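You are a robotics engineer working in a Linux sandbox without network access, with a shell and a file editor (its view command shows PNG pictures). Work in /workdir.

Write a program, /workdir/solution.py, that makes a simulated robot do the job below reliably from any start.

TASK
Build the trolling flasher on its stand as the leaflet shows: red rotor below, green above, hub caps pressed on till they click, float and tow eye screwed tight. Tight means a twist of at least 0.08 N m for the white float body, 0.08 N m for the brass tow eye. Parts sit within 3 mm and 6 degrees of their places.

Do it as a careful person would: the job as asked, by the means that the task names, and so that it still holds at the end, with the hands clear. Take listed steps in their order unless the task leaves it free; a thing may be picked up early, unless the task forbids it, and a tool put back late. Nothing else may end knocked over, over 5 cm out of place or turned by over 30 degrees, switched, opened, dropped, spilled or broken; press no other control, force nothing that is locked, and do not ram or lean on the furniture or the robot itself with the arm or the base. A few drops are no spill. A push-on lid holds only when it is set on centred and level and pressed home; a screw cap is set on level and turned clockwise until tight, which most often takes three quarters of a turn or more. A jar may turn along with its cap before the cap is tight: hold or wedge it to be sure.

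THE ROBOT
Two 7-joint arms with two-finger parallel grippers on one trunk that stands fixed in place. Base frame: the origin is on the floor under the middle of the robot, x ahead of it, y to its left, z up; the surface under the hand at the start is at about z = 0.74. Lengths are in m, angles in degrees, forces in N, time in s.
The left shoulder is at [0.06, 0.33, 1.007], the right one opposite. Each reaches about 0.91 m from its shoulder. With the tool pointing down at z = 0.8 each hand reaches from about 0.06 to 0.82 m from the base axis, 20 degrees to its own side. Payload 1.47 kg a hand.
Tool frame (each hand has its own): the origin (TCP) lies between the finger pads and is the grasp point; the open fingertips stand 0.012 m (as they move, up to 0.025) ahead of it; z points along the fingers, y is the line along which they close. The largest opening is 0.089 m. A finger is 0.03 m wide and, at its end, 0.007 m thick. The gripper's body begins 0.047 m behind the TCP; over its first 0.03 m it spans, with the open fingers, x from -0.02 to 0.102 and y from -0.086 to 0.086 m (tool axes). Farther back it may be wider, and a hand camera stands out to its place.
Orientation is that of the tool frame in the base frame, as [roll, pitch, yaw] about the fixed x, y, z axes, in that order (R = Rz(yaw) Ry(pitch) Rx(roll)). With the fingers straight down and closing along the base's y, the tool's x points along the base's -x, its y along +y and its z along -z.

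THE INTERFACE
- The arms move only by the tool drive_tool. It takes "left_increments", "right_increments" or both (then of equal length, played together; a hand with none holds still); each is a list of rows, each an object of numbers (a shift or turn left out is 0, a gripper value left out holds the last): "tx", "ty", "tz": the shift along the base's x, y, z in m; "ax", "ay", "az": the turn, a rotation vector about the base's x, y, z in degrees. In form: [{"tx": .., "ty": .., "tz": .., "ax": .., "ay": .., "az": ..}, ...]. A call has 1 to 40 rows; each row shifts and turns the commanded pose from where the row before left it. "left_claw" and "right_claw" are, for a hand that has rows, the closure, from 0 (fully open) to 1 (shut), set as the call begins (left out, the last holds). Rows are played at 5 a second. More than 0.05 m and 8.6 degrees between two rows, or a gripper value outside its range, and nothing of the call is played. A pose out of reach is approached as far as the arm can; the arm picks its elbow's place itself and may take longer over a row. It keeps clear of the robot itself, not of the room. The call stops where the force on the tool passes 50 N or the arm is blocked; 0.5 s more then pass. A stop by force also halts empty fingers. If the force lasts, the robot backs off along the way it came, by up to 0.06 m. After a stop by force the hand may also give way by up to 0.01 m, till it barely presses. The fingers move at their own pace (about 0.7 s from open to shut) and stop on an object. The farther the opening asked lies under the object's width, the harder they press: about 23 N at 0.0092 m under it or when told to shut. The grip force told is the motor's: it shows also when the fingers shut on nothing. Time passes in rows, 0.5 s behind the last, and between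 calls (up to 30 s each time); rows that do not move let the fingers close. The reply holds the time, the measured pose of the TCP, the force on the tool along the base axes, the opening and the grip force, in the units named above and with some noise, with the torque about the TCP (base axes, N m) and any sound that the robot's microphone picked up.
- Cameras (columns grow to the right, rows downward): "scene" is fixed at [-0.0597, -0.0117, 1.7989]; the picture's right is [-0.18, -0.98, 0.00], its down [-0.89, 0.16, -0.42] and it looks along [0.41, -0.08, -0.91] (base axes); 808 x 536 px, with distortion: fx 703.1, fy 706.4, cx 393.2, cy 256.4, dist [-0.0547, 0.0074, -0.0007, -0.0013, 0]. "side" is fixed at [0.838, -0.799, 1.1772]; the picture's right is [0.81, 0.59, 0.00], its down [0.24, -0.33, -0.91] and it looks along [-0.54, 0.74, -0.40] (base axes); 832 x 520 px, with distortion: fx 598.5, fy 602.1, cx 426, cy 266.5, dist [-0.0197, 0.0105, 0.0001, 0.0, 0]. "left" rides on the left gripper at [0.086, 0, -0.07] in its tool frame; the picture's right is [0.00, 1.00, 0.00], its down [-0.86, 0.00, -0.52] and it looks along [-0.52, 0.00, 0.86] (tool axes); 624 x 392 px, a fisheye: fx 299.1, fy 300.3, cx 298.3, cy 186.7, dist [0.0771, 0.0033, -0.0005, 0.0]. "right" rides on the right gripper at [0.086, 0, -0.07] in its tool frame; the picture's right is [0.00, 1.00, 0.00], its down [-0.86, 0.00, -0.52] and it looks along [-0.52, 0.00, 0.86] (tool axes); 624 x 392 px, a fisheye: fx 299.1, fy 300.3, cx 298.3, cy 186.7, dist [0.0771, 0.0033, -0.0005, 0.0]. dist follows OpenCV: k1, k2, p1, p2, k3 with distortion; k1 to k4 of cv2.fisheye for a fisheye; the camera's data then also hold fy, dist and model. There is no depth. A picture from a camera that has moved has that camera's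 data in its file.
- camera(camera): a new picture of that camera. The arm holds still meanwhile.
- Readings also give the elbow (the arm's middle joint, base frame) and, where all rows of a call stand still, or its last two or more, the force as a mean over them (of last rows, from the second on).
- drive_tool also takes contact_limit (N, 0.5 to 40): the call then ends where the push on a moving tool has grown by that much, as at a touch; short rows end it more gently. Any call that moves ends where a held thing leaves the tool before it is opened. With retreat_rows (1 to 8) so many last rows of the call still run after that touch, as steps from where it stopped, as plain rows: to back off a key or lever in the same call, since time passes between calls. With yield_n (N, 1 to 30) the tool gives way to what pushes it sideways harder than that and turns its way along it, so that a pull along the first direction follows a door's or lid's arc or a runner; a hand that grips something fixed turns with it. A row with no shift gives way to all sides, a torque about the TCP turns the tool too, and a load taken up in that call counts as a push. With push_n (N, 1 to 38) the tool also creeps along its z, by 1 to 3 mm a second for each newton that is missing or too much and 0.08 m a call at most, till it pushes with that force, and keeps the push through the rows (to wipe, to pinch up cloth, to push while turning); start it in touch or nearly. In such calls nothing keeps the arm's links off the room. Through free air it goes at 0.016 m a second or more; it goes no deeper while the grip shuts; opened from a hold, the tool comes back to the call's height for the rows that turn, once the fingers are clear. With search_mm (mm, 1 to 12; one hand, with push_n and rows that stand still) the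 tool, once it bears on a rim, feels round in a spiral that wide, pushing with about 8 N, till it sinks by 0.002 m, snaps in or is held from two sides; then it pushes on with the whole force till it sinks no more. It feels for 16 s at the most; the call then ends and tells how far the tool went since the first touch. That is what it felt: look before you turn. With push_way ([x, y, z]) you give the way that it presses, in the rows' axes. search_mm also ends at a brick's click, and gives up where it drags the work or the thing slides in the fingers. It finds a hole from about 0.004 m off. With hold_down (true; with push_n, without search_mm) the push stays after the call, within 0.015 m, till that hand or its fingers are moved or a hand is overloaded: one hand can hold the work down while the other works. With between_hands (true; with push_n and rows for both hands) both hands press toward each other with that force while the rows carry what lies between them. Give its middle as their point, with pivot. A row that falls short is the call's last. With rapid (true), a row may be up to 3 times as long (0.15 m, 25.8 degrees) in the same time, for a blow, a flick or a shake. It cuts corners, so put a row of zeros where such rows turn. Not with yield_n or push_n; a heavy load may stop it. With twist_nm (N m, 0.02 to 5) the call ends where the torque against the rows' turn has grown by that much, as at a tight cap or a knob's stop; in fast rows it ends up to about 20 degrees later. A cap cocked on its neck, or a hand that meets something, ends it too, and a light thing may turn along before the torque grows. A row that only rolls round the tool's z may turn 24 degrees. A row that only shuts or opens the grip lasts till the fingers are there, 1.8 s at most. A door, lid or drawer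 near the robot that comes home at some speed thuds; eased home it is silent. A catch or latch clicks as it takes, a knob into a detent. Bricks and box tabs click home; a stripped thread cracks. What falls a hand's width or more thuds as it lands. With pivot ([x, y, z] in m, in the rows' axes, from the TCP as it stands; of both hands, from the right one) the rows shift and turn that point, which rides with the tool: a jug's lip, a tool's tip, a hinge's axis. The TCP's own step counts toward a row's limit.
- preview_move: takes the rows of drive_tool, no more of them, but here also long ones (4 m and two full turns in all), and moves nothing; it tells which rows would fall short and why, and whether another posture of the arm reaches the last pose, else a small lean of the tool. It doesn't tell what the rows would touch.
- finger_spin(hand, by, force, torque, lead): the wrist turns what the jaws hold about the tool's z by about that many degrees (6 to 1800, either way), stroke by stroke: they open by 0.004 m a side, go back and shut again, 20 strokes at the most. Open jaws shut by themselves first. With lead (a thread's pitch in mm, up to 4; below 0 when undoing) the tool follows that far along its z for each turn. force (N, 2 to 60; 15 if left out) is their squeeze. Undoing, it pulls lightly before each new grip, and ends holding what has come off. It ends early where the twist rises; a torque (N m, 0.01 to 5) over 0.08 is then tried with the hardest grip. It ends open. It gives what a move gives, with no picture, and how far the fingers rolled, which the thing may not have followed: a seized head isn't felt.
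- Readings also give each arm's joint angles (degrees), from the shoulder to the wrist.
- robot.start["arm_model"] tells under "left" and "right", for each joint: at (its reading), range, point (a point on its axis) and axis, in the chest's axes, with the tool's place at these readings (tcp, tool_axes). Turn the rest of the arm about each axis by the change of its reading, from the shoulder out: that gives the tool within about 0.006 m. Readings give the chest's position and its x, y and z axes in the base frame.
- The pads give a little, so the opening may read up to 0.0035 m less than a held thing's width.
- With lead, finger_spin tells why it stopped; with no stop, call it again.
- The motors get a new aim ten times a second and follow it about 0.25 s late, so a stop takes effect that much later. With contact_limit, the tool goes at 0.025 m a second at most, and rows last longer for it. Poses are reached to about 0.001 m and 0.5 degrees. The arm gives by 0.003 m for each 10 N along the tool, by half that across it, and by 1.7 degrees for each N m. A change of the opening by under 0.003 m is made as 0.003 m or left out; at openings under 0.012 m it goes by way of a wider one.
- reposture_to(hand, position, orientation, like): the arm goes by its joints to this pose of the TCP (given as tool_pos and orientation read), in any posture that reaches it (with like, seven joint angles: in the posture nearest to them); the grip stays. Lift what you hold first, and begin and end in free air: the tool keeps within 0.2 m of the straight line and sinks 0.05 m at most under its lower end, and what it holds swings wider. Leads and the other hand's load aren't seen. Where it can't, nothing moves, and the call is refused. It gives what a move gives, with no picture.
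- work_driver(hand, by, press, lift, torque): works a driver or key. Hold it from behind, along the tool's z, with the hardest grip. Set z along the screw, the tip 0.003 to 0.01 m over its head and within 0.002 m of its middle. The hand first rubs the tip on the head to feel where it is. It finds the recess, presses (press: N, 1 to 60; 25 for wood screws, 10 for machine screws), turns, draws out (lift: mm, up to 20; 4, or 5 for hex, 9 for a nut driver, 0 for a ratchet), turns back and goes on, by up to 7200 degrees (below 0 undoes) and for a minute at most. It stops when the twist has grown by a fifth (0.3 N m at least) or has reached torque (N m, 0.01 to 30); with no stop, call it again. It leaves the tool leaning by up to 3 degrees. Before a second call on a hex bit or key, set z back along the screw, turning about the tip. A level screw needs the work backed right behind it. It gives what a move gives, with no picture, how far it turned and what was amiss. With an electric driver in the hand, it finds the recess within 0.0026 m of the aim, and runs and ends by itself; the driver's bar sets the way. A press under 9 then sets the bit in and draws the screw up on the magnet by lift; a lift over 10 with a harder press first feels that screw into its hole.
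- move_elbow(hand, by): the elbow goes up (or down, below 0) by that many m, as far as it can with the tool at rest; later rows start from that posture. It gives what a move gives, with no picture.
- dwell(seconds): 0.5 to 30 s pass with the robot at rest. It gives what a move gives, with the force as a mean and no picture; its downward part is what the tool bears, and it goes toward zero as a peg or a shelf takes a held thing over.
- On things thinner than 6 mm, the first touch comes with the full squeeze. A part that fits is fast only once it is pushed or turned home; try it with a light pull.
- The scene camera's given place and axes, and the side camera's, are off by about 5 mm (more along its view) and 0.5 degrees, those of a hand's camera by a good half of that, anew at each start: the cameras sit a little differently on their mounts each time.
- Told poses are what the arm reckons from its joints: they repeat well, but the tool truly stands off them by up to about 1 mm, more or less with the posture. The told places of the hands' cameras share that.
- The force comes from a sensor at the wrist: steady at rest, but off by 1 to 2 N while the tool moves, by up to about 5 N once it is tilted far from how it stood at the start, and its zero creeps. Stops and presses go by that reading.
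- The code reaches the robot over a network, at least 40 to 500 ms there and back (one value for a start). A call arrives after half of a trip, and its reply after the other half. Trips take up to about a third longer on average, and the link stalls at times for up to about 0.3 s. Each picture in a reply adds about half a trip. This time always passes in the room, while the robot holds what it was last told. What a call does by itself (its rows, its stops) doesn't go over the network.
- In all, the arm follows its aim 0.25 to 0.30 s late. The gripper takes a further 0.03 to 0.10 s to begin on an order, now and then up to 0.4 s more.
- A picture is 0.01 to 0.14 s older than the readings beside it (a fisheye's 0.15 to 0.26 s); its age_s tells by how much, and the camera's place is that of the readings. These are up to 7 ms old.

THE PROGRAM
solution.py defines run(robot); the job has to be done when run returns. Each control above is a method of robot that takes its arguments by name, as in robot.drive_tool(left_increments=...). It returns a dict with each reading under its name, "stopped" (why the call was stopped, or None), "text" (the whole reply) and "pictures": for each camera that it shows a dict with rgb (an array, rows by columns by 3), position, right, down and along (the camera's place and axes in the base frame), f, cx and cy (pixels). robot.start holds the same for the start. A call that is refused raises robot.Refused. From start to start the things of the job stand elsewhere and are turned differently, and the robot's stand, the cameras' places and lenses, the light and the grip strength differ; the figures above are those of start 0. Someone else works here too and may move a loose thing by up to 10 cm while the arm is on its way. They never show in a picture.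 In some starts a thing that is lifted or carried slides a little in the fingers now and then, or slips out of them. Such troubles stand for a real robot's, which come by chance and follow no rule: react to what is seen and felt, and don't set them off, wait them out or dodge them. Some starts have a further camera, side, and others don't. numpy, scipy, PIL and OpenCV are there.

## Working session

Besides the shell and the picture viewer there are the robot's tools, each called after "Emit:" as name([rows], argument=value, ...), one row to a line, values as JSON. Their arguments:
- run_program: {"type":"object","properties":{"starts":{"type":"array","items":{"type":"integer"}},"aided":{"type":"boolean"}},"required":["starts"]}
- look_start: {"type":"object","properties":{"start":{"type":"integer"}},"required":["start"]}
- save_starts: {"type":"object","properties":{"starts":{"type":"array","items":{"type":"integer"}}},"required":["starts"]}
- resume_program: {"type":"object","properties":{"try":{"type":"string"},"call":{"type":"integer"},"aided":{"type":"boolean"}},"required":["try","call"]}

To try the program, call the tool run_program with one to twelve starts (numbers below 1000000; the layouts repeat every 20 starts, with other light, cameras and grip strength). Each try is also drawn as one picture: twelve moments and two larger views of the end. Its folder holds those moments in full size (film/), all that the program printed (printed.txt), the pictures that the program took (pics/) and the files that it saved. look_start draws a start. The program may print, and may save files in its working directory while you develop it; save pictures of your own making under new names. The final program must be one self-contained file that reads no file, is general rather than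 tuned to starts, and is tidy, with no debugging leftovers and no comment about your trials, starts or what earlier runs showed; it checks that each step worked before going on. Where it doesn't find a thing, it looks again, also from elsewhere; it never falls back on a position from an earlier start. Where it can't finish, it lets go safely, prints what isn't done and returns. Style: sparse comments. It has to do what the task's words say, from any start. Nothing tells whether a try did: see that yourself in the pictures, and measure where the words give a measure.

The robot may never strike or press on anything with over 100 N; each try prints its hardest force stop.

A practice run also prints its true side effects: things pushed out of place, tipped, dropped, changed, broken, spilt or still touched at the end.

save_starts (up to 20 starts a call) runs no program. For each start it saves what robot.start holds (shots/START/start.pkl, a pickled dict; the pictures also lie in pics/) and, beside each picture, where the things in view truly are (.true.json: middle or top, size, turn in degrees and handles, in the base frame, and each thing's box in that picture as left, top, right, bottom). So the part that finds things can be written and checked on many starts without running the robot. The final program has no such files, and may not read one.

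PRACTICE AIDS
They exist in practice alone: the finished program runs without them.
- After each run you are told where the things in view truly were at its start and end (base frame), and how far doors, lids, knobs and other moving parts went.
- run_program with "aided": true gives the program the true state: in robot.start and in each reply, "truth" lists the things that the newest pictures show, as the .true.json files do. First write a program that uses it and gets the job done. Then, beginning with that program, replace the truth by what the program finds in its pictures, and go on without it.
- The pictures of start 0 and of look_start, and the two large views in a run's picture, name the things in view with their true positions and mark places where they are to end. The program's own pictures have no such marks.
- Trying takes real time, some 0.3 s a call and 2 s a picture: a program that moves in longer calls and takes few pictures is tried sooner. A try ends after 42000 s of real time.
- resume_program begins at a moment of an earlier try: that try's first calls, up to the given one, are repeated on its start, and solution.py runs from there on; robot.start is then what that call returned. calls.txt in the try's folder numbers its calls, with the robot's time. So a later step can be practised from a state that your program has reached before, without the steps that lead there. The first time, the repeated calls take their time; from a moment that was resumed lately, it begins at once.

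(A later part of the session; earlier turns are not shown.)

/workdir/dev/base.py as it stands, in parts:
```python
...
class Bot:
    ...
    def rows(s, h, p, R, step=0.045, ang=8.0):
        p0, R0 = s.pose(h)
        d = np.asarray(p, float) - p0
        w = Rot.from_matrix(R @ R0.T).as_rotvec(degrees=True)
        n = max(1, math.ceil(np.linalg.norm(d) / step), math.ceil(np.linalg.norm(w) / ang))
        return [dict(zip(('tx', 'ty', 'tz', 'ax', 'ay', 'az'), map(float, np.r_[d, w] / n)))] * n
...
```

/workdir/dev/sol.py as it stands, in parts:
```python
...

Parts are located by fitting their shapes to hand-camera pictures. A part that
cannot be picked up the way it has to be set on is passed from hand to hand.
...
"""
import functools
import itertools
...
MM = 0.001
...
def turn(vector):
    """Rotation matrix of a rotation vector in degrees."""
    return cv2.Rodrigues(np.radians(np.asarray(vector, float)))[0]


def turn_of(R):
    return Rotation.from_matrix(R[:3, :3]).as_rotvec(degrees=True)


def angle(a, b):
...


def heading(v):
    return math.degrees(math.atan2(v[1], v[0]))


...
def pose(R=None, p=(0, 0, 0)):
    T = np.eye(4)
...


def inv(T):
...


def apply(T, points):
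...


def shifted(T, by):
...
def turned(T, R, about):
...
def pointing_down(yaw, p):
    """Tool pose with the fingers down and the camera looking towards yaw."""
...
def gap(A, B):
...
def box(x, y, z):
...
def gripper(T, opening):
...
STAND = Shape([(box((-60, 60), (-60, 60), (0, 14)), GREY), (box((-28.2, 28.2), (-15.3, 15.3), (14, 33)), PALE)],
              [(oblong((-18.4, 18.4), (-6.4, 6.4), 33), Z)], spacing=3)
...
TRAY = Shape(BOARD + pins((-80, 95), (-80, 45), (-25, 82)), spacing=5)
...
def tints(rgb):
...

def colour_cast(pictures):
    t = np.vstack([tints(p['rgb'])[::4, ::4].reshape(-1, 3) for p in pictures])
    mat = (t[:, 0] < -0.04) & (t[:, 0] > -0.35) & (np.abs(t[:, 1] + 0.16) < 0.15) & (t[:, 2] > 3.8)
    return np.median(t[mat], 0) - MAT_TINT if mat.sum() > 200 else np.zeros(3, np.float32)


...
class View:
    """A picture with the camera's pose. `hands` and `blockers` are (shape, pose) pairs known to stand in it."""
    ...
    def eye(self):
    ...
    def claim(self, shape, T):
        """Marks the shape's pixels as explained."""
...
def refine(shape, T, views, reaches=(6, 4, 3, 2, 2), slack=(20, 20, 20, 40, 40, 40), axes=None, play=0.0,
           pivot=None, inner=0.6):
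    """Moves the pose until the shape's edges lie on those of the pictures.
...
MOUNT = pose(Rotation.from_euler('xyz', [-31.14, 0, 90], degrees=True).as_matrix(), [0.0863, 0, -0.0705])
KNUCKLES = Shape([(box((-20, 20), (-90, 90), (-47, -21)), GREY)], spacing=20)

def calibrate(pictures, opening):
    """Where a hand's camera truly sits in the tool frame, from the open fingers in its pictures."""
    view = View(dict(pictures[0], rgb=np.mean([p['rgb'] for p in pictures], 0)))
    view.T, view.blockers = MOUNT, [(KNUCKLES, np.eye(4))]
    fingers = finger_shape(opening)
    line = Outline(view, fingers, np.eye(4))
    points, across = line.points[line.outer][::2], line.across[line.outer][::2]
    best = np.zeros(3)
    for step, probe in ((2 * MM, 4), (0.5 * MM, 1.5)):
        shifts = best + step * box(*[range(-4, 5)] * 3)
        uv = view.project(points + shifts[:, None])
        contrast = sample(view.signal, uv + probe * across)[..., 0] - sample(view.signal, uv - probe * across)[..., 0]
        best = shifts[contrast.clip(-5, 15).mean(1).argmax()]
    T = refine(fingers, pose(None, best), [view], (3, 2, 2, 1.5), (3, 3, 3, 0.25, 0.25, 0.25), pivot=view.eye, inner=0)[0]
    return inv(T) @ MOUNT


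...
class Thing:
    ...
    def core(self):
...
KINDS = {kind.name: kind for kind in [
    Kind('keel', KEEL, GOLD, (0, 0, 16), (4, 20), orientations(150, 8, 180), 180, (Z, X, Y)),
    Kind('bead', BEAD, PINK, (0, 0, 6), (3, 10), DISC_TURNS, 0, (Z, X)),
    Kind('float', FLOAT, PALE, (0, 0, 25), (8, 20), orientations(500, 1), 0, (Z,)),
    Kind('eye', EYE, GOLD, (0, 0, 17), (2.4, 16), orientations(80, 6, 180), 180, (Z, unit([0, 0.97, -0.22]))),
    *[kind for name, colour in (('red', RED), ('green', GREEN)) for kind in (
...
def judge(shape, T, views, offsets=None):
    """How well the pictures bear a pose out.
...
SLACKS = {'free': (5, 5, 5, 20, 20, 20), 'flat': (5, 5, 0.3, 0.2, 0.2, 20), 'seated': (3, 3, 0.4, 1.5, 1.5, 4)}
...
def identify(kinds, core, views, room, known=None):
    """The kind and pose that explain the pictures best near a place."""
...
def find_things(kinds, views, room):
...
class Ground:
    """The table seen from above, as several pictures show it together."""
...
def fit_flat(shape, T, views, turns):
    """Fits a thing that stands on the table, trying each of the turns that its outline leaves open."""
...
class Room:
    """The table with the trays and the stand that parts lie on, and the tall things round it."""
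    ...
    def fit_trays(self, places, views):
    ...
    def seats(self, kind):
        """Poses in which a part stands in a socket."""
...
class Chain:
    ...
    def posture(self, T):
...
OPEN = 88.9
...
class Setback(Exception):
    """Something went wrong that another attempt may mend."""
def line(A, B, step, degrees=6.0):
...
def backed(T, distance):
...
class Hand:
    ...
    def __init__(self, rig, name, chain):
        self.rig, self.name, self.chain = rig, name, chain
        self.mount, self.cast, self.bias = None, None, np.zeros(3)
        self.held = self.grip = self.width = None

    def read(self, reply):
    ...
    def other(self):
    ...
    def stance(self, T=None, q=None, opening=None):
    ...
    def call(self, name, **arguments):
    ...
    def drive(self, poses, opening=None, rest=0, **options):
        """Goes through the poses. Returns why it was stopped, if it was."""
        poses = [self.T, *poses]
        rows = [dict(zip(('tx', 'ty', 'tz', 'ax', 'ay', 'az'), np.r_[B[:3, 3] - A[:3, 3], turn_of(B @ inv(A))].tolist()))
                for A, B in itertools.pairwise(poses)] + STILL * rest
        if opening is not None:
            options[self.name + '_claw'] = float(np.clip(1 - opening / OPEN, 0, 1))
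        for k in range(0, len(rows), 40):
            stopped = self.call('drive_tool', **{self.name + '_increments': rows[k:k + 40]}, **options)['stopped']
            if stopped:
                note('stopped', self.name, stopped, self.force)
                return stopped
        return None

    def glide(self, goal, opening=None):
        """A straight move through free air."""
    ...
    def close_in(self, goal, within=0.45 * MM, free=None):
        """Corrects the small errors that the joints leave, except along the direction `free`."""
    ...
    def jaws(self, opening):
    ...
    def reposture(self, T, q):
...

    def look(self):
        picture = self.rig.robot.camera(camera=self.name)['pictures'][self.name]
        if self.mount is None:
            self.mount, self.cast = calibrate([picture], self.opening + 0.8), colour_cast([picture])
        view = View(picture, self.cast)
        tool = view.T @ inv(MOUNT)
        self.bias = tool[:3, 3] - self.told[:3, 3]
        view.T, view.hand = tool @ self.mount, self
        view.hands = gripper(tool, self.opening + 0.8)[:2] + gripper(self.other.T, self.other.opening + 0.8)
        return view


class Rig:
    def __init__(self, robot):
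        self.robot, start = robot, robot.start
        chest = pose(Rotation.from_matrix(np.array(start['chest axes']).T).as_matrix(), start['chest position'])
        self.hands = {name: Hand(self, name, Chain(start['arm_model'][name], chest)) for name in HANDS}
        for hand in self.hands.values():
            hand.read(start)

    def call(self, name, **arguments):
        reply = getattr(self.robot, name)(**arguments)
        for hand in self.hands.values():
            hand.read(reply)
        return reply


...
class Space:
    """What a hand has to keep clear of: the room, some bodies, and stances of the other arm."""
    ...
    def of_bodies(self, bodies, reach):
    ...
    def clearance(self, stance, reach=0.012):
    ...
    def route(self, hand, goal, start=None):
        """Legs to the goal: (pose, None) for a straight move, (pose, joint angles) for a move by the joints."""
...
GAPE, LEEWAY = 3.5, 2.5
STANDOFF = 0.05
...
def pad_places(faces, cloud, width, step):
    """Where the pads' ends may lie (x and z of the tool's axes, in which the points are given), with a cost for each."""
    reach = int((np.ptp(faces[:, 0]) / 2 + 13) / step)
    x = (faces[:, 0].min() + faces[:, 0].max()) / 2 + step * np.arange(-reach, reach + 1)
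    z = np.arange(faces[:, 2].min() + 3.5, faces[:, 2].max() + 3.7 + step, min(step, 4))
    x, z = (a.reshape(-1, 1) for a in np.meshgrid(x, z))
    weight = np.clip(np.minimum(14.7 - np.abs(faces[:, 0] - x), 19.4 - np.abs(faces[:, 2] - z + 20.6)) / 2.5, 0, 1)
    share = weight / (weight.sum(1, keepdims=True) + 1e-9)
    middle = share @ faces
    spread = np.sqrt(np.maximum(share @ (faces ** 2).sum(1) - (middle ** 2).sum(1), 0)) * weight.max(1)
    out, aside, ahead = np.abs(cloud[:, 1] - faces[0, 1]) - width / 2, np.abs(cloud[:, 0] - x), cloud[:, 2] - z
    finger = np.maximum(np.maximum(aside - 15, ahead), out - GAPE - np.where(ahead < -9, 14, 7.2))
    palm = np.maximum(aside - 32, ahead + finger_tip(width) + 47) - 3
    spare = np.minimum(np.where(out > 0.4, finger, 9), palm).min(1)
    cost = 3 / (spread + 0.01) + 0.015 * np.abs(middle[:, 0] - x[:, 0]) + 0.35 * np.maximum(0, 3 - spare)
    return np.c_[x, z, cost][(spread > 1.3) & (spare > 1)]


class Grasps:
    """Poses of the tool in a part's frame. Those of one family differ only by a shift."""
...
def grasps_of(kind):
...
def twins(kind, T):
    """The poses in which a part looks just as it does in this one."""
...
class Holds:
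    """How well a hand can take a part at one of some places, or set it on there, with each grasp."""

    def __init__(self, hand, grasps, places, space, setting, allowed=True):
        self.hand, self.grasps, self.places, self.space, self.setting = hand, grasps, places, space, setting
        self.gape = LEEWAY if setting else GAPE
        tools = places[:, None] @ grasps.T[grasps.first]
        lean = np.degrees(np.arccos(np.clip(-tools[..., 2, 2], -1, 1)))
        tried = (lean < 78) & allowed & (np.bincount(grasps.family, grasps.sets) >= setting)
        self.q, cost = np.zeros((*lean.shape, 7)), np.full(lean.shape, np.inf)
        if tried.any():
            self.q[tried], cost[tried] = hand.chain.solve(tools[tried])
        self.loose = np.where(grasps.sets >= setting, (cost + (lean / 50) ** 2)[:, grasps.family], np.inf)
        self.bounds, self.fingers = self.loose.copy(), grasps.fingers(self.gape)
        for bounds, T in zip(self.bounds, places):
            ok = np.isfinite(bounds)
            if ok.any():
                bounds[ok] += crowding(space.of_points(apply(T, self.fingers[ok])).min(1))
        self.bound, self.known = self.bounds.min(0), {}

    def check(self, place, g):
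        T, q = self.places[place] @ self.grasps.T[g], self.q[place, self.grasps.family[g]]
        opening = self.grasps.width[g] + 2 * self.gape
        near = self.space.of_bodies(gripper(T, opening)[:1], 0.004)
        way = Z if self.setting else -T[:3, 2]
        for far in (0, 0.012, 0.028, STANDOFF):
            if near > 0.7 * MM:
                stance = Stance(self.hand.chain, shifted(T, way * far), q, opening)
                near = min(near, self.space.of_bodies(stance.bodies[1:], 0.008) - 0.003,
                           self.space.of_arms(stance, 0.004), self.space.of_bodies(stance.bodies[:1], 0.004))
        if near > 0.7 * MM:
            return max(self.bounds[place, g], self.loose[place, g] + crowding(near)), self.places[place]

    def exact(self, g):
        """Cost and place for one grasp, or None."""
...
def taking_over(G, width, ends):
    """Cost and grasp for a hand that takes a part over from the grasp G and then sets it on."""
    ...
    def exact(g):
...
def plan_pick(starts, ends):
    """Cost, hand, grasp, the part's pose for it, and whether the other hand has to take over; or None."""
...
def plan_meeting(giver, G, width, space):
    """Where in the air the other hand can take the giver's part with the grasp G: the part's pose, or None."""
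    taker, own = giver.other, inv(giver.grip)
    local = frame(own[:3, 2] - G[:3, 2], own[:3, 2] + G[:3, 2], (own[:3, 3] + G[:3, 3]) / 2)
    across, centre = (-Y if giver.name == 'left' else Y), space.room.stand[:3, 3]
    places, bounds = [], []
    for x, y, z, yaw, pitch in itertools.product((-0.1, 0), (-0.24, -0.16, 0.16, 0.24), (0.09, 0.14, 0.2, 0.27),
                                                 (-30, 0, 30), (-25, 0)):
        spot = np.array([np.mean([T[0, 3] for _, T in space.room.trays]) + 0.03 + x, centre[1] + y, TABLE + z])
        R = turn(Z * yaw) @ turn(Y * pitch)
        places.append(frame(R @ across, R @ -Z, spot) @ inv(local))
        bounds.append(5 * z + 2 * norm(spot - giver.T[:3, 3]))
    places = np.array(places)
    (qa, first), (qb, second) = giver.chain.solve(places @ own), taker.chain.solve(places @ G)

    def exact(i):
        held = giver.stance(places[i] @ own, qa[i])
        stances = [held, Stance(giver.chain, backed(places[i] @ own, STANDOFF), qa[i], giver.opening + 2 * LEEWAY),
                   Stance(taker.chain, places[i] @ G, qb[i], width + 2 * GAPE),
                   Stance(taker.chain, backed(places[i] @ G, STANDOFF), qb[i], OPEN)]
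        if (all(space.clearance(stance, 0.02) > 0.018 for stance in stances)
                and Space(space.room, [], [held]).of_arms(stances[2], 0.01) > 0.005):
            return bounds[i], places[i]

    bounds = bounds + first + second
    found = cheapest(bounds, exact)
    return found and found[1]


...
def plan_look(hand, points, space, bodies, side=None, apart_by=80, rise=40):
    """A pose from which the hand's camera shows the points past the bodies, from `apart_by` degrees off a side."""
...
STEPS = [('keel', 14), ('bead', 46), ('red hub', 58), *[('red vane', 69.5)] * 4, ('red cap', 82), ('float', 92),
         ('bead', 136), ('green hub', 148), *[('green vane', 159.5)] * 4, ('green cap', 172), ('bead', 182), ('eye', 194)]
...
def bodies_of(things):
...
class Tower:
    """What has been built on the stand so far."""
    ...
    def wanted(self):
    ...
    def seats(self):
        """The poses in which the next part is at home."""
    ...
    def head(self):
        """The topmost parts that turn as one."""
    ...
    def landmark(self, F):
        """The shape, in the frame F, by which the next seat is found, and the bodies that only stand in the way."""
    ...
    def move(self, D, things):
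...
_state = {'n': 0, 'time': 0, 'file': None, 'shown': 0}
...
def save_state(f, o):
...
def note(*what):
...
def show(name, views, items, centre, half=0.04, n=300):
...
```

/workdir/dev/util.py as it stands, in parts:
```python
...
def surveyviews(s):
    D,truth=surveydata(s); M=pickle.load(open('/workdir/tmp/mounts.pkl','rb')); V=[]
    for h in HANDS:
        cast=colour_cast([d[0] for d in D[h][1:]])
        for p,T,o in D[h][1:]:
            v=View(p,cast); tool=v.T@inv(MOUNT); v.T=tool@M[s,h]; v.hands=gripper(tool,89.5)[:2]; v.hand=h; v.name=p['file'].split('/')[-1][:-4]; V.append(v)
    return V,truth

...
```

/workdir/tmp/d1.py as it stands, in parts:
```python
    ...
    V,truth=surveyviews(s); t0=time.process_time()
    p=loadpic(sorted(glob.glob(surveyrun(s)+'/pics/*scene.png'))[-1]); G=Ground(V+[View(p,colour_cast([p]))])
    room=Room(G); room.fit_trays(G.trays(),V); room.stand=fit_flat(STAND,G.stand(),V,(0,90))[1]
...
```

```bash
cd /workdir && python - <<'E'
import re
def sub(f,a,b,n=1):
    s=open(f).read(); assert s.count(a)>=1,(f,a); open(f,'w').write(s.replace(a,b) if n==0 else s.replace(a,b,n))
# planner: prune, closed fingers, own side
f='src/j_plan.py'
sub(f,"    x, z = (a.reshape(-1, 1) for a in np.meshgrid(x, z))\n","    grid = len(z), len(x)\n    x, z = (a.reshape(-1, 1) for a in np.meshgrid(x, z))\n")
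sub(f,"faces[:, 2].max() + 3.7 + step, min(step, 4))","faces[:, 2].max() + 3.7 + step, min(step * 0.7, 4))")
sub(f,"""    cost = 3 / (spread + 0.01) + 0.015 * np.abs(middle[:, 0] - x[:, 0]) + 0.35 * np.maximum(0, 3 - spare)
    return np.c_[x, z, cost][(spread > 1.3) & (spare > 1)]""","""    cost = 2.5 / (spread + 0.01) + 0.015 * np.abs(middle[:, 0] - x[:, 0]) + 0.25 * np.maximum(0, 3 - spare)
    cost = np.where((spread > 1.3) & (spare > 1), cost, 99).reshape(grid)
    shallower = np.minimum.accumulate(np.vstack([np.full(grid[1], 99), cost[:-1]]))
    return np.c_[x, z, cost.ravel()][(cost < shallower - 0.02).ravel()]""")
sub(f,"""        near = self.space.of_bodies(gripper(T, opening)[:1], 0.004)
        way = Z if self.setting else -T[:3, 2]
""","""        near = self.space.of_bodies(gripper(T, self.grasps.width[g])[:1], 0.004)
        way = Z if self.setting else -T[:3, 2]
""")
sub(f,"""        self.loose = np.where(""","""        cost += 6 * max(0, (space.room.stand[1, 3] - places[0, 1, 3]) * hand.side)
        self.loose = np.where(""")
sub(f,"across, centre = (-Y if giver.name == 'left' else Y), space","across, centre = -Y * giver.side, space")
sub(f,", setting, allowed=True):",", setting):"); sub(f,"(lean < 78) & allowed & (","(lean < 78) & (")
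f='src/i_hand.py'
sub(f,"        self.mount, self.cast, self.bias = None, None, np.zeros(3)\n        self.held = self.grip = self.width = None","        self.side = 1 if name == 'left' else -1\n        self.mount, self.cast, self.bias = MOUNT, 0.0, np.zeros(3)\n        self.held = self.grip = self.width = self.sets = None")
s=open(f).read(); a=s.index("    def look(self):"); b=s.index("class Rig:")
s=s[:a]+'''    def look(self):
        view = View(self.rig.robot.camera(camera=self.name)['pictures'][self.name], self.cast)
        view.tool = view.T @ inv(MOUNT)
        self.bias = view.tool[:3, 3] - self.told[:3, 3]
        view.T = view.tool @ self.mount
        view.hands = gripper(view.tool, self.opening + 0.8)[:2] + gripper(self.other.T, self.other.opening + 0.8)
        return view

    def tune(self, views):
        """Learns the camera's place and colours from some of its views with open fingers, and corrects these."""
        self.mount, self.cast = calibrate(views, self.opening + 0.8), colour_cast([view.rgb for view in views])
        for view in views:
            view.T, view.cast = view.tool @ self.mount, self.cast
        return views


'''+s[b:]
s=s.replace("""            stopped = self.call('drive_tool', **{self.name + '_increments': rows[k:k + 40]}, **options)['stopped']
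            if stopped:
                note('stopped', self.name, stopped, self.force)
                return stopped""","""            stopped = self.call('drive_tool', **{self.name + '_increments': rows[k:k + 40]}, **options)['stopped']
            if stopped: note('stopped', self.name, stopped[:150], self.force)
            if stopped:
                return stopped""")
s=s.replace("""        reply = getattr(self.robot, name)(**arguments)
""","""        self.reply = reply = getattr(self.robot, name)(**arguments)
""")
open(f,'w').write(s)
f='src/e_fit.py'
sub(f,"""def calibrate(pictures, opening):""","def calibrate(views, opening):")
sub(f,"""    view = View(dict(pictures[0], rgb=np.mean([p['rgb'] for p in pictures], 0)))
    view.T, view.blockers = MOUNT, [(KNUCKLES, np.eye(4))]""","""    view = copy.copy(views[0])
    view.signal = sum(v.signal for v in views) / len(views)
    view.T, view.hands, view.blockers = MOUNT, [], [(KNUCKLES, np.eye(4))]""")
sub('src/a_geom.py',"import functools","import copy\nimport functools")
sub('src/d_view.py',"""def colour_cast(pictures):
    t = np.vstack([tints(p['rgb'])[::4, ::4].reshape(-1, 3) for p in pictures])""","""def colour_cast(images):
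    t = np.vstack([tints(rgb)[::4, ::4].reshape(-1, 3) for rgb in images])""")
sub('dev/util.py',"colour_cast([d[0] for d in D[h][1:]])","colour_cast([d[0]['rgb'] for d in D[h][1:]])")
sub('tmp/d1.py',"colour_cast([p])","colour_cast([p['rgb']])")
E
cat > src/l_job.py <<'E'

# ----------------------------------------------------------------- the job

PARKS = [(0.42, 0.38, 0.97), (0.36, 0.45, 1.0), (0.3, 0.42, 1.08), (0.3, 0.6, 1.0), (0.15, 0.62, 1.08)]
IN_HAND = (3, 0.6, 3, 1.5, 8, 1.5)


def perch(x, y, z):
    return pointing_down(180, [x, y, z]) @ pose(turn(Y * 15))


def landmarks(shape, T):
    return apply(T, shape.cloud[::len(shape.cloud) // 30 + 1])


class Job:
    def __init__(self, robot):
        self.rig = Rig(robot)
        self.hands = list(self.rig.hands.values())
        self.room, self.tower, self.loose, self.surveys = None, Tower(None), [], 0

    def bodies(self, but=None):
        return bodies_of(thing for thing in self.loose + self.tower.parts if thing is not but)

    def space(self, hand=None, but=None):
        return Space(self.room, self.bodies(but), [hand.other.stance()] if hand else [])

    # Moving about

    def follow(self, hand, goal):
        legs = self.space(hand).route(hand, goal)
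        for T, q in legs or ():
            if q is None:
                hand.glide(T)
            else:
                hand.reposture(T, q)
        return legs is not None

    def park(self, hand, stances=()):
        """Takes the hand out of the way of these stances of the other arm."""
        for x, y, z in PARKS:
            goal = perch(x, y * hand.side, z)
            q = hand.chain.posture(goal)
            if q is not None and Space(self.room, self.bodies(), stances).clearance(hand.stance(goal, q), 0.03) > 0.025:
                if gap(hand.T, goal)[0] < 0.01 or self.follow(hand, goal):
                    return

    def travel(self, hand, goal):
        if gap(hand.T, goal) < (0.3 * MM, 0) or self.follow(hand, goal):
            return
        q = hand.chain.posture(goal)
        if q is not None:
            note('making way for', hand.name)
            self.park(hand.other, [hand.stance(goal, q)])
            if self.follow(hand, goal):
                return
            note('by way of the park', hand.name)
            self.park(hand)
            if self.follow(hand, goal):
                return
        raise Setback(f'the {hand.name} hand has no free way')

    def open_up(self, hand):
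        if hand.opening < OPEN - 2:
            for rise in (0, 0.02, 0.04, 0.07):
                T = shifted(hand.T, Z * rise)
                if self.space(hand).clearance(hand.stance(T, opening=OPEN), 0.005) > 0.004:
                    break
            if rise:
                self.travel(hand, T)
            hand.jaws(OPEN)

    # Looking

    def look_at(self, hand, points, bodies, others=None, **wishes):
        """Takes the hand to where its camera shows the points."""
        self.open_up(hand)
        space = Space(self.room, self.bodies(), [] if others is None else others)
        goal = plan_look(hand, points, space, bodies + self.room.fixtures, **wishes)
        if goal is None:
            raise Setback('there is no place to look from')
        self.travel(hand, goal)

    def view(self, hand, but=None):
        view = hand.look()
        view.blockers = self.room.fixtures + self.bodies(but)
        for shape, T in self.bodies(but) + [(STAND, self.room.stand)]:
            view.claim(shape, T)
        return view

    def scene(self):
        picture = self.rig.robot.camera(camera='scene')['pictures']['scene']
        return View(picture, colour_cast([picture['rgb']]))

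    def find_trays(self):
        views = []
        for x, y in ((0.42, 0.38), (0.48, 0.27), (0.35, 0.22)):
            for hand in self.hands:
                goal = perch(x, y * hand.side, 0.97)
                hand.reposture(goal, hand.chain.posture(goal))
                views += hand.tune([hand.look()])
            ground = Ground(views + [self.scene()])
            if len(ground.trays()) == 2:
                self.room = self.tower.room = Room(ground)
                self.room.trays = [(TRAY, T) for T in ground.trays()]
                return
        raise Setback('the trays are not to be seen')

    def survey(self):
        """Looks over the whole table for the trays, the stand and the parts that are still loose."""
        if self.room is None:
            self.find_trays()
        views, spread = [], 1 + 0.25 * (self.surveys % 3)
        self.surveys += 1
        for hand, (_, tray) in zip(self.hands, self.room.trays):
            self.open_up(hand)
            own = []
            for x, y in ((-0.06, -0.15), (0.03, -0.15), (0.03, 0), (-0.06, 0), (-0.06, 0.15), (0.03, 0.15)):
                for z in (0.94, 0.98, 1.02):
                    goal = perch(*(tray[:2, 3] + spread * np.array([x, y * hand.side])), z)
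                    q = hand.chain.posture(goal)
                    if q is not None and self.space().clearance(hand.stance(goal, q), 0.02) > 0.015:
                        self.travel(hand, goal)
                        own.append(hand.look())
                        break
            views += hand.tune(own) if self.surveys == 1 else own
        ground = Ground(views + [self.scene()])
        trays, stand = ground.trays(), ground.stand()
        if len(trays) < 2 or stand is None and self.room.stand is None:
            raise Setback('the trays or the stand are not to be seen')
        if self.room.stand is None:
            self.room = self.tower.room = Room(ground)
            self.room.stand = fit_flat(STAND, stand, views, (0, 90))[1]
        self.room.fit_trays(trays, views)
        for view in views:
            view.blockers = self.room.fixtures + bodies_of(self.tower.parts)
            for shape, T in [(STAND, self.room.stand)] + bodies_of(self.tower.parts):
                view.claim(shape, T)
        missing = [name for name, _ in STEPS[len(self.tower.parts):]]
        things = sorted(find_things([KINDS[name] for name in set(missing)], views, self.room), key=lambda t: -t.merit)
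        self.loose = things
        note('survey', self.room.stand[:2, 3], heading(self.room.stand[:3, 0]), [(t.kind.name, (t.core * 1000).round().astype(int).tolist(), round(angle(t.T[:3, 2], Z)), round(t.merit)) for t in things])

    def examine(self, thing):
        """Measures a loose part from close by, and returns the views."""
        hand = self.hands[int(thing.core[1] < self.room.stand[1, 3])]
        views = []
        for _ in range(2):
            side = views[0].eye - thing.core if views else None
            self.look_at(hand, landmarks(thing.shape, thing.T), self.bodies(thing), side=side, apart_by=45, rise=55)
            views.append(self.view(hand, thing))
        found = identify([thing.kind], thing.core, views, self.room, thing)
        note('examined', thing.kind.name, found.lie, found.merit, 'moved', (found.core - thing.core) / MM, 'tilt', angle(thing.T[:3, 2], Z), angle(found.T[:3, 2], Z), judge(found.shape, found.T, views)[1:3])
        show('examine ' + thing.kind.name, views, [(found.shape, found.T)], apply(found.T, found.shape.middle), max(0.025, found.shape.radius * 1.2))
        if found.merit < 60:
            self.loose.remove(thing)
            raise Setback(f'the {thing.kind.name} is not where it was')
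        thing.T, thing.lie = found.T, found.lie
        return views

    def measure_grip(self, hand, views):
        """Fits the held part to the views."""
        shape, T = hand.held.shape, hand.T @ hand.grip
        pads = apply(inv(hand.grip), Z * 0.018)
        fit, offsets = refine(shape, T, views, (8, 4, 3, 2, 2), IN_HAND, hand.T[:3, :3], 0.25, pads)
        _, colours, edges, _ = judge(shape, fit, views, offsets)
        note('grip', hand.name, (apply(inv(hand.T) @ fit, pads) - Z * 0.018) / MM, turn_of(inv(hand.T) @ fit @ inv(hand.grip)), 'judge', colours, edges, 'opening', hand.opening)
        hand.grip = inv(hand.T) @ fit
        return colours > 0.7 and edges > 0.3

    # Taking a part

    def grasp(self, hand, kind, g, goal):
        """Goes in from the standoff and shuts the fingers on the part."""
        grasps = grasps_of(kind)
        width, start = grasps.width[g], backed(goal, (goal[:3, 3] - hand.T[:3, 3]) @ goal[:3, 2])
        hand.drive([start], width + 2 * GAPE, rest=1)
        stopped = hand.drive(line(hand.T, goal, 0.005), contact_limit=5)
        note('at grasp', (hand.T[:3, 3] - goal[:3, 3]) @ goal[:3, :3] / MM, hand.force)
        if not stopped:
            hand.close_in(goal, 0.8 * MM)
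        if gap(hand.T, goal)[0] < 2.5 * MM:
            hand.jaws(0)
            note('shut', hand.opening, 'of', width, hand.force, self.rig.reply[hand.name + '_grasp_force'])
            if -3.6 < hand.opening - width < 1.5:
                hand.held, hand.grip, hand.width, hand.sets = kind, inv(grasps.T[g]), width, grasps.sets[g]
                return
            hand.jaws(max(width, hand.opening) + 2 * GAPE)
        hand.glide(start)
        raise Setback(f'the fingers missed the {kind.name}')

    def stand_off(self, hand, goal, width, but=None):
        """Takes the hand to the start of its way in, with the fingers as wide as there is room for."""
        goal = backed(goal, STANDOFF)
        q = hand.chain.posture(goal)
        if q is None:
            raise Setback(f'the {hand.name} arm does not reach')
        space = Space(self.room, self.bodies(), [hand.other.stance()] if hand.other.held else [])
        opening = next((o for o in (OPEN, 65, 45) if o > width + 2 * GAPE
                        and space.clearance(hand.stance(goal, q, o), 0.008) > 0.007), width + 2 * GAPE)
        if opening < hand.opening - 2:
            hand.jaws(opening)
        self.travel(hand, goal)

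    def fetch(self, ends):
        kind = self.tower.wanted
        grasps = grasps_of(kind)
        for thing in [thing for thing in self.loose if thing.kind is kind]:
            views = self.examine(thing)
            places, space = twins(kind, thing.T), self.space(but=thing)
            plan = plan_pick({hand: Holds(hand, grasps, places, space, False) for hand in self.hands}, ends)
            if plan:
                break
            note('no plan')
        else:
            self.survey()
            raise Setback(f'there is no {kind.name} to be had')
        _, hand, g, place, _ = plan
        goal = place @ grasps.T[g]
        note('plan', plan[0], hand.name, 'width', grasps.width[g], 'q', grasps.cost[g], 'lean', angle(goal[:3, 2], -Z), 'hand over', plan[4])
        self.stand_off(hand, goal, grasps.width[g])
        views = [self.view(hand, thing)] + views
        T, offsets = refine(kind.shape, thing.T, views, (5, 3, 2, 2), SLACKS[thing.lie], play=0.8)
        T = shifted(T, offsets[0])
        note('last look', (apply(T, kind.core) - thing.core) / MM, gap(T, thing.T)[1], judge(kind.shape, T, views[:1])[1:3])
        if judge(kind.shape, T, views[:1])[1] < 0.7:
            show('gone', views, [(kind.shape, T)], thing.core)
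            raise Setback(f'the {kind.name} has been moved')
        self.grasp(hand, kind, g, T @ inv(thing.T) @ goal)
        self.loose.remove(thing)
        hand.glide(shifted(hand.T, Z * 0.04))
        self.check_grip(hand)
        return hand

    def check_grip(self, hand):
        view = hand.look()
        good = self.measure_grip(hand, [view])
        show('held ' + hand.held.name, [view], [(hand.held.shape, hand.T @ hand.grip), gripper(hand.T, hand.opening + 0.8)[0]], apply(hand.T, Z * 0.02), 0.04)

    def hand_over(self, giver, ends):
        taker, kind = giver.other, giver.held
        grasps = grasps_of(kind)
        found = taking_over(inv(giver.grip), giver.width, ends[taker])
        place = found and plan_meeting(giver, grasps.T[found[1]], grasps.width[found[1]], self.space())
        if place is None:
            raise Setback(f'the {kind.name} cannot be handed over')
        g = found[1]
        note('hand over', found[0], 'width', grasps.width[g], 'q', grasps.cost[g], 'at', place[:3, 3])
        self.travel(giver, place @ inv(giver.grip))
        self.stand_off(taker, giver.T @ giver.grip @ grasps.T[g], grasps.width[g])
        views = [taker.look(), giver.look()]
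        held = giver.T @ giver.grip
        pads = apply(inv(giver.grip), Z * 0.018)
        T, offsets = refine(kind.shape, held, views, (8, 4, 3, 2, 2), IN_HAND, giver.T[:3, :3], 0.8, pads)
        T = shifted(T, offsets[0])
        note('seen by taker', (T[:3, 3] - held[:3, 3]) / MM, gap(T, held)[1], judge(kind.shape, T, views[:1])[1:3])
        show('hand over', views, [(kind.shape, T)], apply(T, kind.core), 0.04)
        self.grasp(taker, kind, g, T @ grasps.T[g])
        giver.held = None
        giver.jaws(giver.width + 2 * LEEWAY)
        giver.glide(backed(giver.T, STANDOFF))
        self.check_grip(taker)
        return taker

    # Setting it on

    def seat_for(self, hand):
        """The seat on which the hand can set its part as it holds it, or None."""
        grasp = Grasps([(inv(hand.grip), hand.width, 0, True, 0)])
        found = hand.sets and Holds(hand, grasp, self.tower.seats(), self.space(), True).exact(0)
        return found[1] if found else None

    def sight(self, views, seat, part):
        """Finds the tower in the views, and lines them up with the first. Returns how far off its model is."""
        F = pose(None, [*self.room.stand[:2, 3], seat[2, 3] + self.tower.entry()])
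        shape, rest = self.tower.landmark(F)
        for view in views:
            view.blockers = rest + [part]
        T, offsets = refine(shape, F, views, (10, 5, 3, 2, 2), (4, 4, 2, 1, 1, 8), play=1.0, pivot=np.zeros(3))
        note('sight', (T[:3, 3] + offsets[0] - F[:3, 3]) / MM, turn_of(T), 'apart', (offsets[1] - offsets[0]) / MM, judge(shape, T, views, offsets)[1:3])
        T = shifted(T, offsets[0])
        for view, offset in zip(views, offsets):
            view.T, view.blockers = shifted(view.T, offsets[0] - offset), rest + [(shape, T)]
        return T @ inv(F)

    def aim(self, hand, seat):
        """Measures the held part and its seat against each other, and returns the seat as it is seen."""
        views = [hand.look(), hand.other.look()]
        seat = self.sight(views, seat, (hand.held.shape, hand.T @ hand.grip)) @ seat
        self.measure_grip(hand, views)
        show('aim ' + hand.held.name, views, [(hand.held.shape, hand.T @ hand.grip), views[0].blockers[-1]], apply(seat, Z * (self.tower.entry() + 0.008)), 0.035, 360)
        return seat

    def set_on(self, hand, nominal):
        kind, entry, seat = hand.held, self.tower.entry(), nominal

        def above(height):
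            return shifted(seat, seat[:3, 2] * height) @ inv(hand.grip)

        def miss():
            return apply(inv(seat) @ hand.T, hand.grip[:3, 3])

        self.travel(hand, above(entry + 0.022))
        mouth = apply(seat, Z * entry)
        stances = [hand.stance(above(h), opening=hand.width + 2 * LEEWAY) for h in (0, entry + 0.03)] + [hand.stance()]
        self.look_at(hand.other, mouth + box((-0.005, 0.005), (-0.005, 0.005), (0, 0.004, 0.009)),
                     bodies_of(self.tower.parts) + gripper(above(entry + 0.004), hand.width), stances,
                     side=apply(hand.T, MOUNT[:3, 3]) - mouth, rise=30)
        seat = self.aim(hand, nominal)
        hand.glide(above(entry + 0.005))
        seat = self.aim(hand, nominal)
        hand.close_in(above(entry + 0.003))
        note('before descent', miss() / MM, 'entry', entry / MM, 'lean', angle(hand.T[:3, 2], -Z))
        stopped = hand.drive(line(hand.T, above(max(entry - 0.007, 0)), 0.0015), contact_limit=6)
        note('entered', miss() / MM, hand.force)
        if stopped and miss()[2] > entry - 0.002:
            hand.drive([], rest=2, push_n=8, search_mm=3, push_way=(-seat[:3, 2]).tolist())
            note('searched', miss() / MM, hand.force, self.rig.reply['stopped'], self.rig.reply['text'][:300])
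        hand.drive(line(hand.T, shifted(hand.T, -seat[:3, 2] * (miss()[2] + 0.002)), 0.003), contact_limit=6)
        note('down', miss() / MM, hand.force)
        if kind.sort == 'cap':
            hand.drive(line(hand.T, shifted(hand.T, -seat[:3, 2] * 0.014), 0.001), contact_limit=35)
            note('pressed', miss() / MM, hand.force, self.rig.reply['text'][:200], list(self.rig.reply))
        if kind.sort in ('float', 'eye'):
            self.park(hand.other)
            hand.drive([turned(hand.T, turn(seat[:3, 2] * -12 * k), seat[:3, 3]) for k in range(1, 9)], push_n=3, twist_nm=0.1)
            note('turned', miss() / MM, hand.force, hand.moment)
            hand.held = None
            for _ in range(2):
                hand.call('finger_spin', hand=hand.name, by=720, force=25, torque=0.12, lead=1)
                note('spun', miss() / MM, hand.force, hand.moment, self.rig.reply['stopped'], self.rig.reply['text'][:400])
        hand.held = None
        hand.jaws(hand.width + 2 * LEEWAY)
        hand.glide(shifted(hand.T, seat[:3, 2] * 0.035))
        if kind.sort in ('float', 'eye'):
            self.look_at(hand.other, landmarks(kind.shape, seat), bodies_of(self.tower.parts), [hand.stance()], rise=25)
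        self.confirm(hand, kind, nominal)

    def confirm(self, hand, kind, nominal):
        views = [hand.look(), hand.other.look()]
        D = self.sight(views, nominal, (kind.shape, nominal))
        seat = D @ nominal
        T = refine(kind.shape, seat, views, (8, 4, 3, 2, 2), (2, 2, 4, 4, 4, 6 if kind.sort != 'eye' else 90), play=0.25, pivot=np.zeros(3))[0]
        note('placed', kind.name, (inv(seat) @ T)[:3, 3] / MM, turn_of(inv(seat) @ T), judge(kind.shape, T, views)[1:3])
        show('placed ' + kind.name, views, [(kind.shape, T), views[0].blockers[-1]], apply(seat, Z * 0.01), 0.04, 360)
        centre = np.r_[self.room.stand[:2, 3], nominal[2, 3]]
        part = Thing(kind, nominal)
        self.tower.parts.append(part)
        if kind.sort == 'vane':
            self.tower.move(turned(np.eye(4), turn(Z * heading(D[:3, 0])), centre), self.tower.head())
        shift = pose(None, (apply(D, centre) - centre) * [1, 1, 0])
        self.tower.move(shift, self.tower.parts)
        self.room.stand = shift @ self.room.stand

    def add_part(self):
        grasps = grasps_of(self.tower.wanted)
        ends = {hand: Holds(hand, grasps, self.tower.seats(), self.space(), True) for hand in self.hands}
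        hand = next((hand for hand in self.hands if hand.held), None) or self.fetch(ends)
        seat = self.seat_for(hand)
        if seat is None:
            hand = self.hand_over(hand, ends)
            seat = self.seat_for(hand)
        if seat is None:
            raise Setback(f'the {hand.held.name} cannot be set on as it is held')
        self.set_on(hand, seat)

    def build(self):
        setbacks = 0
        while len(self.tower.parts) < len(STEPS) and setbacks < 3:
            try:
                if not self.loose and not any(hand.held for hand in self.hands):
                    self.survey()
                checkpoint(self)
                self.add_part()
                setbacks = 0
            except Setback as setback:
                note('SETBACK', setback)
                setbacks += 1
        for hand in self.hands:
            self.park(hand)
        print('built', len(self.tower.parts))


def run(robot):
    Job(robot).build()
E
cat >> dev/devtools.py <<'E'


def checkpoint(job):
    note('======== step', len(job.tower.parts), job.tower.wanted.name)
    if _state['file']:
        save_state(f"state_{_state['n']:04d}.pkl", dict(room=job.room, loose=job.loose, parts=job.tower.parts, surveys=job.surveys,
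                   hands={h.name: {k: getattr(h, k) for k in ('mount', 'cast', 'bias', 'held', 'grip', 'width', 'sets', 'told', 'q', 'opening')} for h in job.hands}))
E
cat > dev/mk.sh <<'E'
#!/bin/bash
cd /workdir; dev/build.sh; cat dev/sol.py "$@" dev/logwrap.py > solution.py; python -m pyflakes solution.py 2>/dev/null | head; python -c "import solution"
E
chmod +x dev/mk.sh; dev/mk.sh; export OMP_NUM_THREADS=1; python tmp/p1.py 1 | cut -c1-150
```

```text
start 1 16s
keel       tilt   0 l c0.4 w12 q0.3 lean 0 set lean 0 ec 0.0 | 0.3+0.1s 4
bead       tilt   0 l c1.9 w14.8 q1.4 lean 0 set lean 0 ec 0.2 | 1.1+0.1s 2
red hub    tilt   0 l c1.1 w15 q1.1 lean 0 set lean 0 ec 0.0 | 0.9+0.0s 4
red vane   tilt  73 l c6.1 w1 q1.1 lean 51 HO w12 q1.1 sp 107 at [0.34 0.32 0.83] set lean 30 ec 0.7 | 0.3+0.4s 108
red vane   tilt   1 l c2.3 w12 q1.1 lean 19 set lean 20 ec 1.0 | 0.3+0.1s 67
red vane   tilt  20 l c1.6 w12 q1.4 lean 2 set lean 20 ec 0.2 | 0.3+0.1s 23
red vane   tilt  19 l c1.6 w12 q1.4 lean 1 set lean 20 ec 0.2 | 0.2+0.0s 6
red cap    tilt   0 l c2.1 w17.4 q1.9 lean 0 set lean 0 ec 0.0 | 0.3+0.1s 2
float      tilt 100 r c3.2 w5 q0.7 lean 6 HO w5 q0.4 sp 105 at [0.29 0.2  0.77] set lean 0 ec 0.0 | 0.6+0.2s 16
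bead       tilt   0 l c2.2 w14.8 q1.5 lean 0 set lean 0 ec 0.2 | 1.6+0.8s 334
green hub  tilt   0 r c1.2 w15 q1.1 lean 0 set lean 0 ec 0.0 | 0.8+0.0s 4
green vane tilt   1 r c2.2 w12 q1.1 lean 20 set lean 20 ec 1.0 | 0.5+0.2s 209
green vane tilt   1 r c2.2 w12 q1.3 lean 20 set lean 20 ec 0.5 | 0.4+0.3s 206
green vane tilt  75 r c6.1 w1 q1.0 lean 45 HO w12 q1.1 sp 116 at [ 0.34 -0.14  0.87] set lean 30 ec 0.7 | 0.3+0.4s 68
green vane tilt  73 r c5.9 w1 q1.0 lean 48 HO w12 q1.4 sp 118 at [ 0.34 -0.14  0.82] set lean 20 ec 0.2 | 0.3+0.1s 19
green cap  tilt  17 l c3.8 w17.4 q1.9 lean 17 set lean 0 ec 0.0 | 0.3+0.0s 2
bead       tilt   0 r c1.9 w14.8 q1.9 lean 0 set lean 0 ec 0.0 | 2.3+0.0s 4
  NOPLAN eye [ 0.268 -0.066  0.75 ] tilt 82
FAIL
```

Emit:
run_program(starts=[1,3,5], aided=true)

```text
start 1: the program ran to its end; ended at 8 s after 5 calls; force stops 0; side effects: none; picture: runs/009_start1/film.png
truly, at the start (base frame, m): rigging stand middle [0.407, 0.09, 0.756], turned 78.0 degrees; yellow keel weight middle [0.331, 0.247, 0.783], turned -171.0 degrees; pink spacer bead middle [0.282, 0.552, 0.746], turned 120.0 degrees; pink spacer bead middle [0.325, 0.205, 0.746], turned 16.0 degrees; pink spacer bead middle [0.294, -0.033, 0.758], turned -170.0 degrees; red rotor hub middle [0.34, 0.478, 0.764], turned -90.0 degrees; red leaf vane middle [0.484, 0.547, 0.752], turned 54.0 degrees; red leaf vane middle [0.456, 0.421, 0.766], turned 0.0 degrees; red leaf vane middle [0.359, 0.56, 0.75], turned 145.0 degrees; red leaf vane middle [0.403, 0.246, 0.752], turned -83.0 degrees; green rotor hub middle [0.359, -0.276, 0.764], turned -40.0 degrees; green leaf vane middle [0.457, -0.057, 0.766], turned 0.0 degrees; green leaf vane middle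 [0.243, -0.31, 0.75], turned -89.0 degrees; green leaf vane middle [0.384, -0.159, 0.762], turned -45.0 degrees; green leaf vane middle [0.457, -0.243, 0.766], turned 0.0 degrees; red hub cap middle [0.34, 0.404, 0.757], turned -90.0 degrees
truly, at the end (base frame, m): rigging stand middle [0.407, 0.09, 0.756], turned 78.0 degrees; yellow keel weight middle [0.331, 0.247, 0.783], turned -171.0 degrees; pink spacer bead middle [0.282, 0.552, 0.746], turned 120.0 degrees; pink spacer bead middle [0.325, 0.205, 0.746], turned 16.0 degrees; pink spacer bead middle [0.294, -0.033, 0.758], turned -170.0 degrees; red rotor hub middle [0.34, 0.478, 0.764], turned -90.0 degrees; red leaf vane middle [0.484, 0.547, 0.752], turned 54.0 degrees; red leaf vane middle [0.456, 0.421, 0.766], turned 0.0 degrees; red leaf vane middle [0.359, 0.56, 0.75], turned 145.0 degrees; red leaf vane middle [0.403, 0.246, 0.752], turned -83.0 degrees; green rotor hub middle [0.359, -0.276, 0.764], turned -40.0 degrees; green leaf vane middle [0.457, -0.057, 0.766], turned 0.0 degrees; green leaf vane middle [0.243, -0.31, 0.75], turned -89.0 degrees; green leaf vane middle [0.384, -0.159, 0.762], turned -45.0 degrees; green leaf vane middle [0.457, -0.243, 0.766], turned 0.0 degrees; red hub cap middle [0.34, 0.404, 0.757], turned -90.0 degrees
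olution.py", line 1964, in build
    self.survey()
    ~~~~~~~~~~~^^
  File "solution.py", line 1715, in survey
    self.travel(hand, goal)
    ~~~~~~~~~~~^^^^^^^^^^^^
  File "solution.py", line 1641, in travel
    if gap(hand.T, goal) < (0.3 * MM, 0) or self.follow(hand, goal):
                                            ~~~~~~~~~~~^^^^^^^^^^^^
  File "solution.py", line 1623, in follow
    legs = self.space(hand).route(hand, goal)
  File "solution.py", line 1257, in route
    if (np.isfinite(costs[1:][P[2, 3] == A[2, 3]:]).all() and np.abs(qs[2] - qb).max() < 60
                    ~~~~~~~~~^^^^^^^^^^^^^^^^^^^^^
TypeError: slice indices must be integers or None or have an __index__ method

cpu 3 calls 5 MB 150

start 3: the program ran to its end; ended at 8 s after 5 calls; force stops 0; side effects: none; picture: runs/009_start3/film.png
truly, at the start (base frame, m): rigging stand middle [0.337, 0.042, 0.756], turned 111.0 degrees; yellow keel weight middle [0.35, 0.211, 0.795], turned -19.0 degrees; pink spacer bead middle [0.388, 0.303, 0.758], turned -107.0 degrees; pink spacer bead middle [0.421, 0.189, 0.746], turned -146.0 degrees; pink spacer bead middle [0.285, -0.103, 0.758], turned -169.0 degrees; red rotor hub middle [0.361, 0.445, 0.764], turned -178.0 degrees; red leaf vane middle [0.282, 0.511, 0.75], turned 147.0 degrees; red leaf vane middle [0.456, 0.371, 0.766], turned 0.0 degrees; red leaf vane middle [0.456, 0.309, 0.766], turned 0.0 degrees; red leaf vane middle [0.456, 0.247, 0.766], turned 0.0 degrees; green rotor hub middle [0.34, -0.288, 0.764], turned -90.0 degrees; green leaf vane middle [0.457, -0.107, 0.766], turned 0.0 degrees; green leaf vane middle [0.501, -0.189, 0.761], turned 54.0 degrees; green leaf vane middle [0.224, -0.215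, 0.75], turned -105.0 degrees; green leaf vane middle [0.438, -0.334, 0.752], turned -105.0 degrees; red hub cap middle [0.34, 0.354, 0.757], turned -90.0 degrees
truly, at the end (base frame, m): rigging stand middle [0.337, 0.042, 0.756], turned 111.0 degrees; yellow keel weight middle [0.35, 0.211, 0.795], turned -19.0 degrees; pink spacer bead middle [0.388, 0.303, 0.758], turned -107.0 degrees; pink spacer bead middle [0.421, 0.189, 0.746], turned -146.0 degrees; pink spacer bead middle [0.285, -0.103, 0.758], turned -169.0 degrees; red rotor hub middle [0.361, 0.445, 0.764], turned -178.0 degrees; red leaf vane middle [0.282, 0.511, 0.75], turned 147.0 degrees; red leaf vane middle [0.456, 0.371, 0.766], turned 0.0 degrees; red leaf vane middle [0.456, 0.309, 0.766], turned 0.0 degrees; red leaf vane middle [0.456, 0.247, 0.766], turned 0.0 degrees; green rotor hub middle [0.34, -0.288, 0.764], turned -90.0 degrees; green leaf vane middle [0.457, -0.107, 0.766], turned 0.0 degrees; green leaf vane middle [0.501, -0.189, 0.761], turned 54.0 degrees; green leaf vane middle [0.224, -0.215, 0.75], turned -105.0 degrees; green leaf vane middle [0.438, -0.334, 0.752], turned -105.0 degrees; red hub cap middle [0.34, 0.354, 0.757], turned -90.0 degrees
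olution.py", line 1964, in build
    self.survey()
    ~~~~~~~~~~~^^
  File "solution.py", line 1715, in survey
    self.travel(hand, goal)
    ~~~~~~~~~~~^^^^^^^^^^^^
  File "solution.py", line 1641, in travel
    if gap(hand.T, goal) < (0.3 * MM, 0) or self.follow(hand, goal):
                                            ~~~~~~~~~~~^^^^^^^^^^^^
  File "solution.py", line 1623, in follow
    legs = self.space(hand).route(hand, goal)
  File "solution.py", line 1257, in route
    if (np.isfinite(costs[1:][P[2, 3] == A[2, 3]:]).all() and np.abs(qs[2] - qb).max() < 60
                    ~~~~~~~~~^^^^^^^^^^^^^^^^^^^^^
TypeError: slice indices must be integers or None or have an __index__ method

cpu 3 calls 5 MB 148

start 5: the program ran to its end; ended at 8 s after 5 calls; force stops 0; side effects: none; picture: runs/009_start5/film.png
truly, at the start (base frame, m): rigging stand middle [0.516, -0.001, 0.756], turned -90.0 degrees; yellow keel weight middle [0.408, 0.082, 0.783], turned 53.0 degrees; pink spacer bead middle [0.438, 0.258, 0.758], turned 115.0 degrees; pink spacer bead middle [0.426, 0.003, 0.746], turned -166.0 degrees; pink spacer bead middle [0.467, -0.213, 0.758], turned -125.0 degrees; red rotor hub middle [0.37, 0.302, 0.763], turned -90.0 degrees; red leaf vane middle [0.569, 0.471, 0.75], turned 3.0 degrees; red leaf vane middle [0.556, 0.321, 0.766], turned 0.0 degrees; red leaf vane middle [0.473, 0.478, 0.75], turned 61.0 degrees; red leaf vane middle [0.494, 0.139, 0.75], turned -13.0 degrees; green rotor hub middle [0.411, -0.349, 0.764], turned 85.0 degrees; green leaf vane middle [0.588, -0.14, 0.762], turned 58.0 degrees; green leaf vane middle [0.48, -0.391, 0.752], turned -110.0 degrees; green leaf vane middle [0.557, -0.281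, 0.766], turned 0.0 degrees; green leaf vane middle [0.602, -0.335, 0.762], turned 2.0 degrees; red hub cap middle [0.44, 0.304, 0.757], turned -90.0 degrees
truly, at the end (base frame, m): rigging stand middle [0.516, -0.001, 0.756], turned -90.0 degrees; yellow keel weight middle [0.408, 0.082, 0.783], turned 53.0 degrees; pink spacer bead middle [0.438, 0.258, 0.758], turned 115.0 degrees; pink spacer bead middle [0.426, 0.003, 0.746], turned -166.0 degrees; pink spacer bead middle [0.467, -0.213, 0.758], turned -125.0 degrees; red rotor hub middle [0.37, 0.302, 0.763], turned -90.0 degrees; red leaf vane middle [0.569, 0.471, 0.75], turned 3.0 degrees; red leaf vane middle [0.556, 0.321, 0.766], turned 0.0 degrees; red leaf vane middle [0.473, 0.478, 0.75], turned 61.0 degrees; red leaf vane middle [0.494, 0.139, 0.75], turned -13.0 degrees; green rotor hub middle [0.411, -0.349, 0.764], turned 85.0 degrees; green leaf vane middle [0.588, -0.14, 0.762], turned 58.0 degrees; green leaf vane middle [0.48, -0.391, 0.752], turned -110.0 degrees; green leaf vane middle [0.557, -0.281, 0.766], turned 0.0 degrees; green leaf vane middle [0.602, -0.335, 0.762], turned 2.0 degrees; red hub cap middle [0.44, 0.304, 0.757], turned -90.0 degrees
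olution.py", line 1964, in build
    self.survey()
    ~~~~~~~~~~~^^
  File "solution.py", line 1715, in survey
    self.travel(hand, goal)
    ~~~~~~~~~~~^^^^^^^^^^^^
  File "solution.py", line 1641, in travel
    if gap(hand.T, goal) < (0.3 * MM, 0) or self.follow(hand, goal):
                                            ~~~~~~~~~~~^^^^^^^^^^^^
  File "solution.py", line 1623, in follow
    legs = self.space(hand).route(hand, goal)
  File "solution.py", line 1257, in route
    if (np.isfinite(costs[1:][P[2, 3] == A[2, 3]:]).all() and np.abs(qs[2] - qb).max() < 60
                    ~~~~~~~~~^^^^^^^^^^^^^^^^^^^^^
TypeError: slice indices must be integers or None or have an __index__ method

cpu 3 calls 5 MB 149
```

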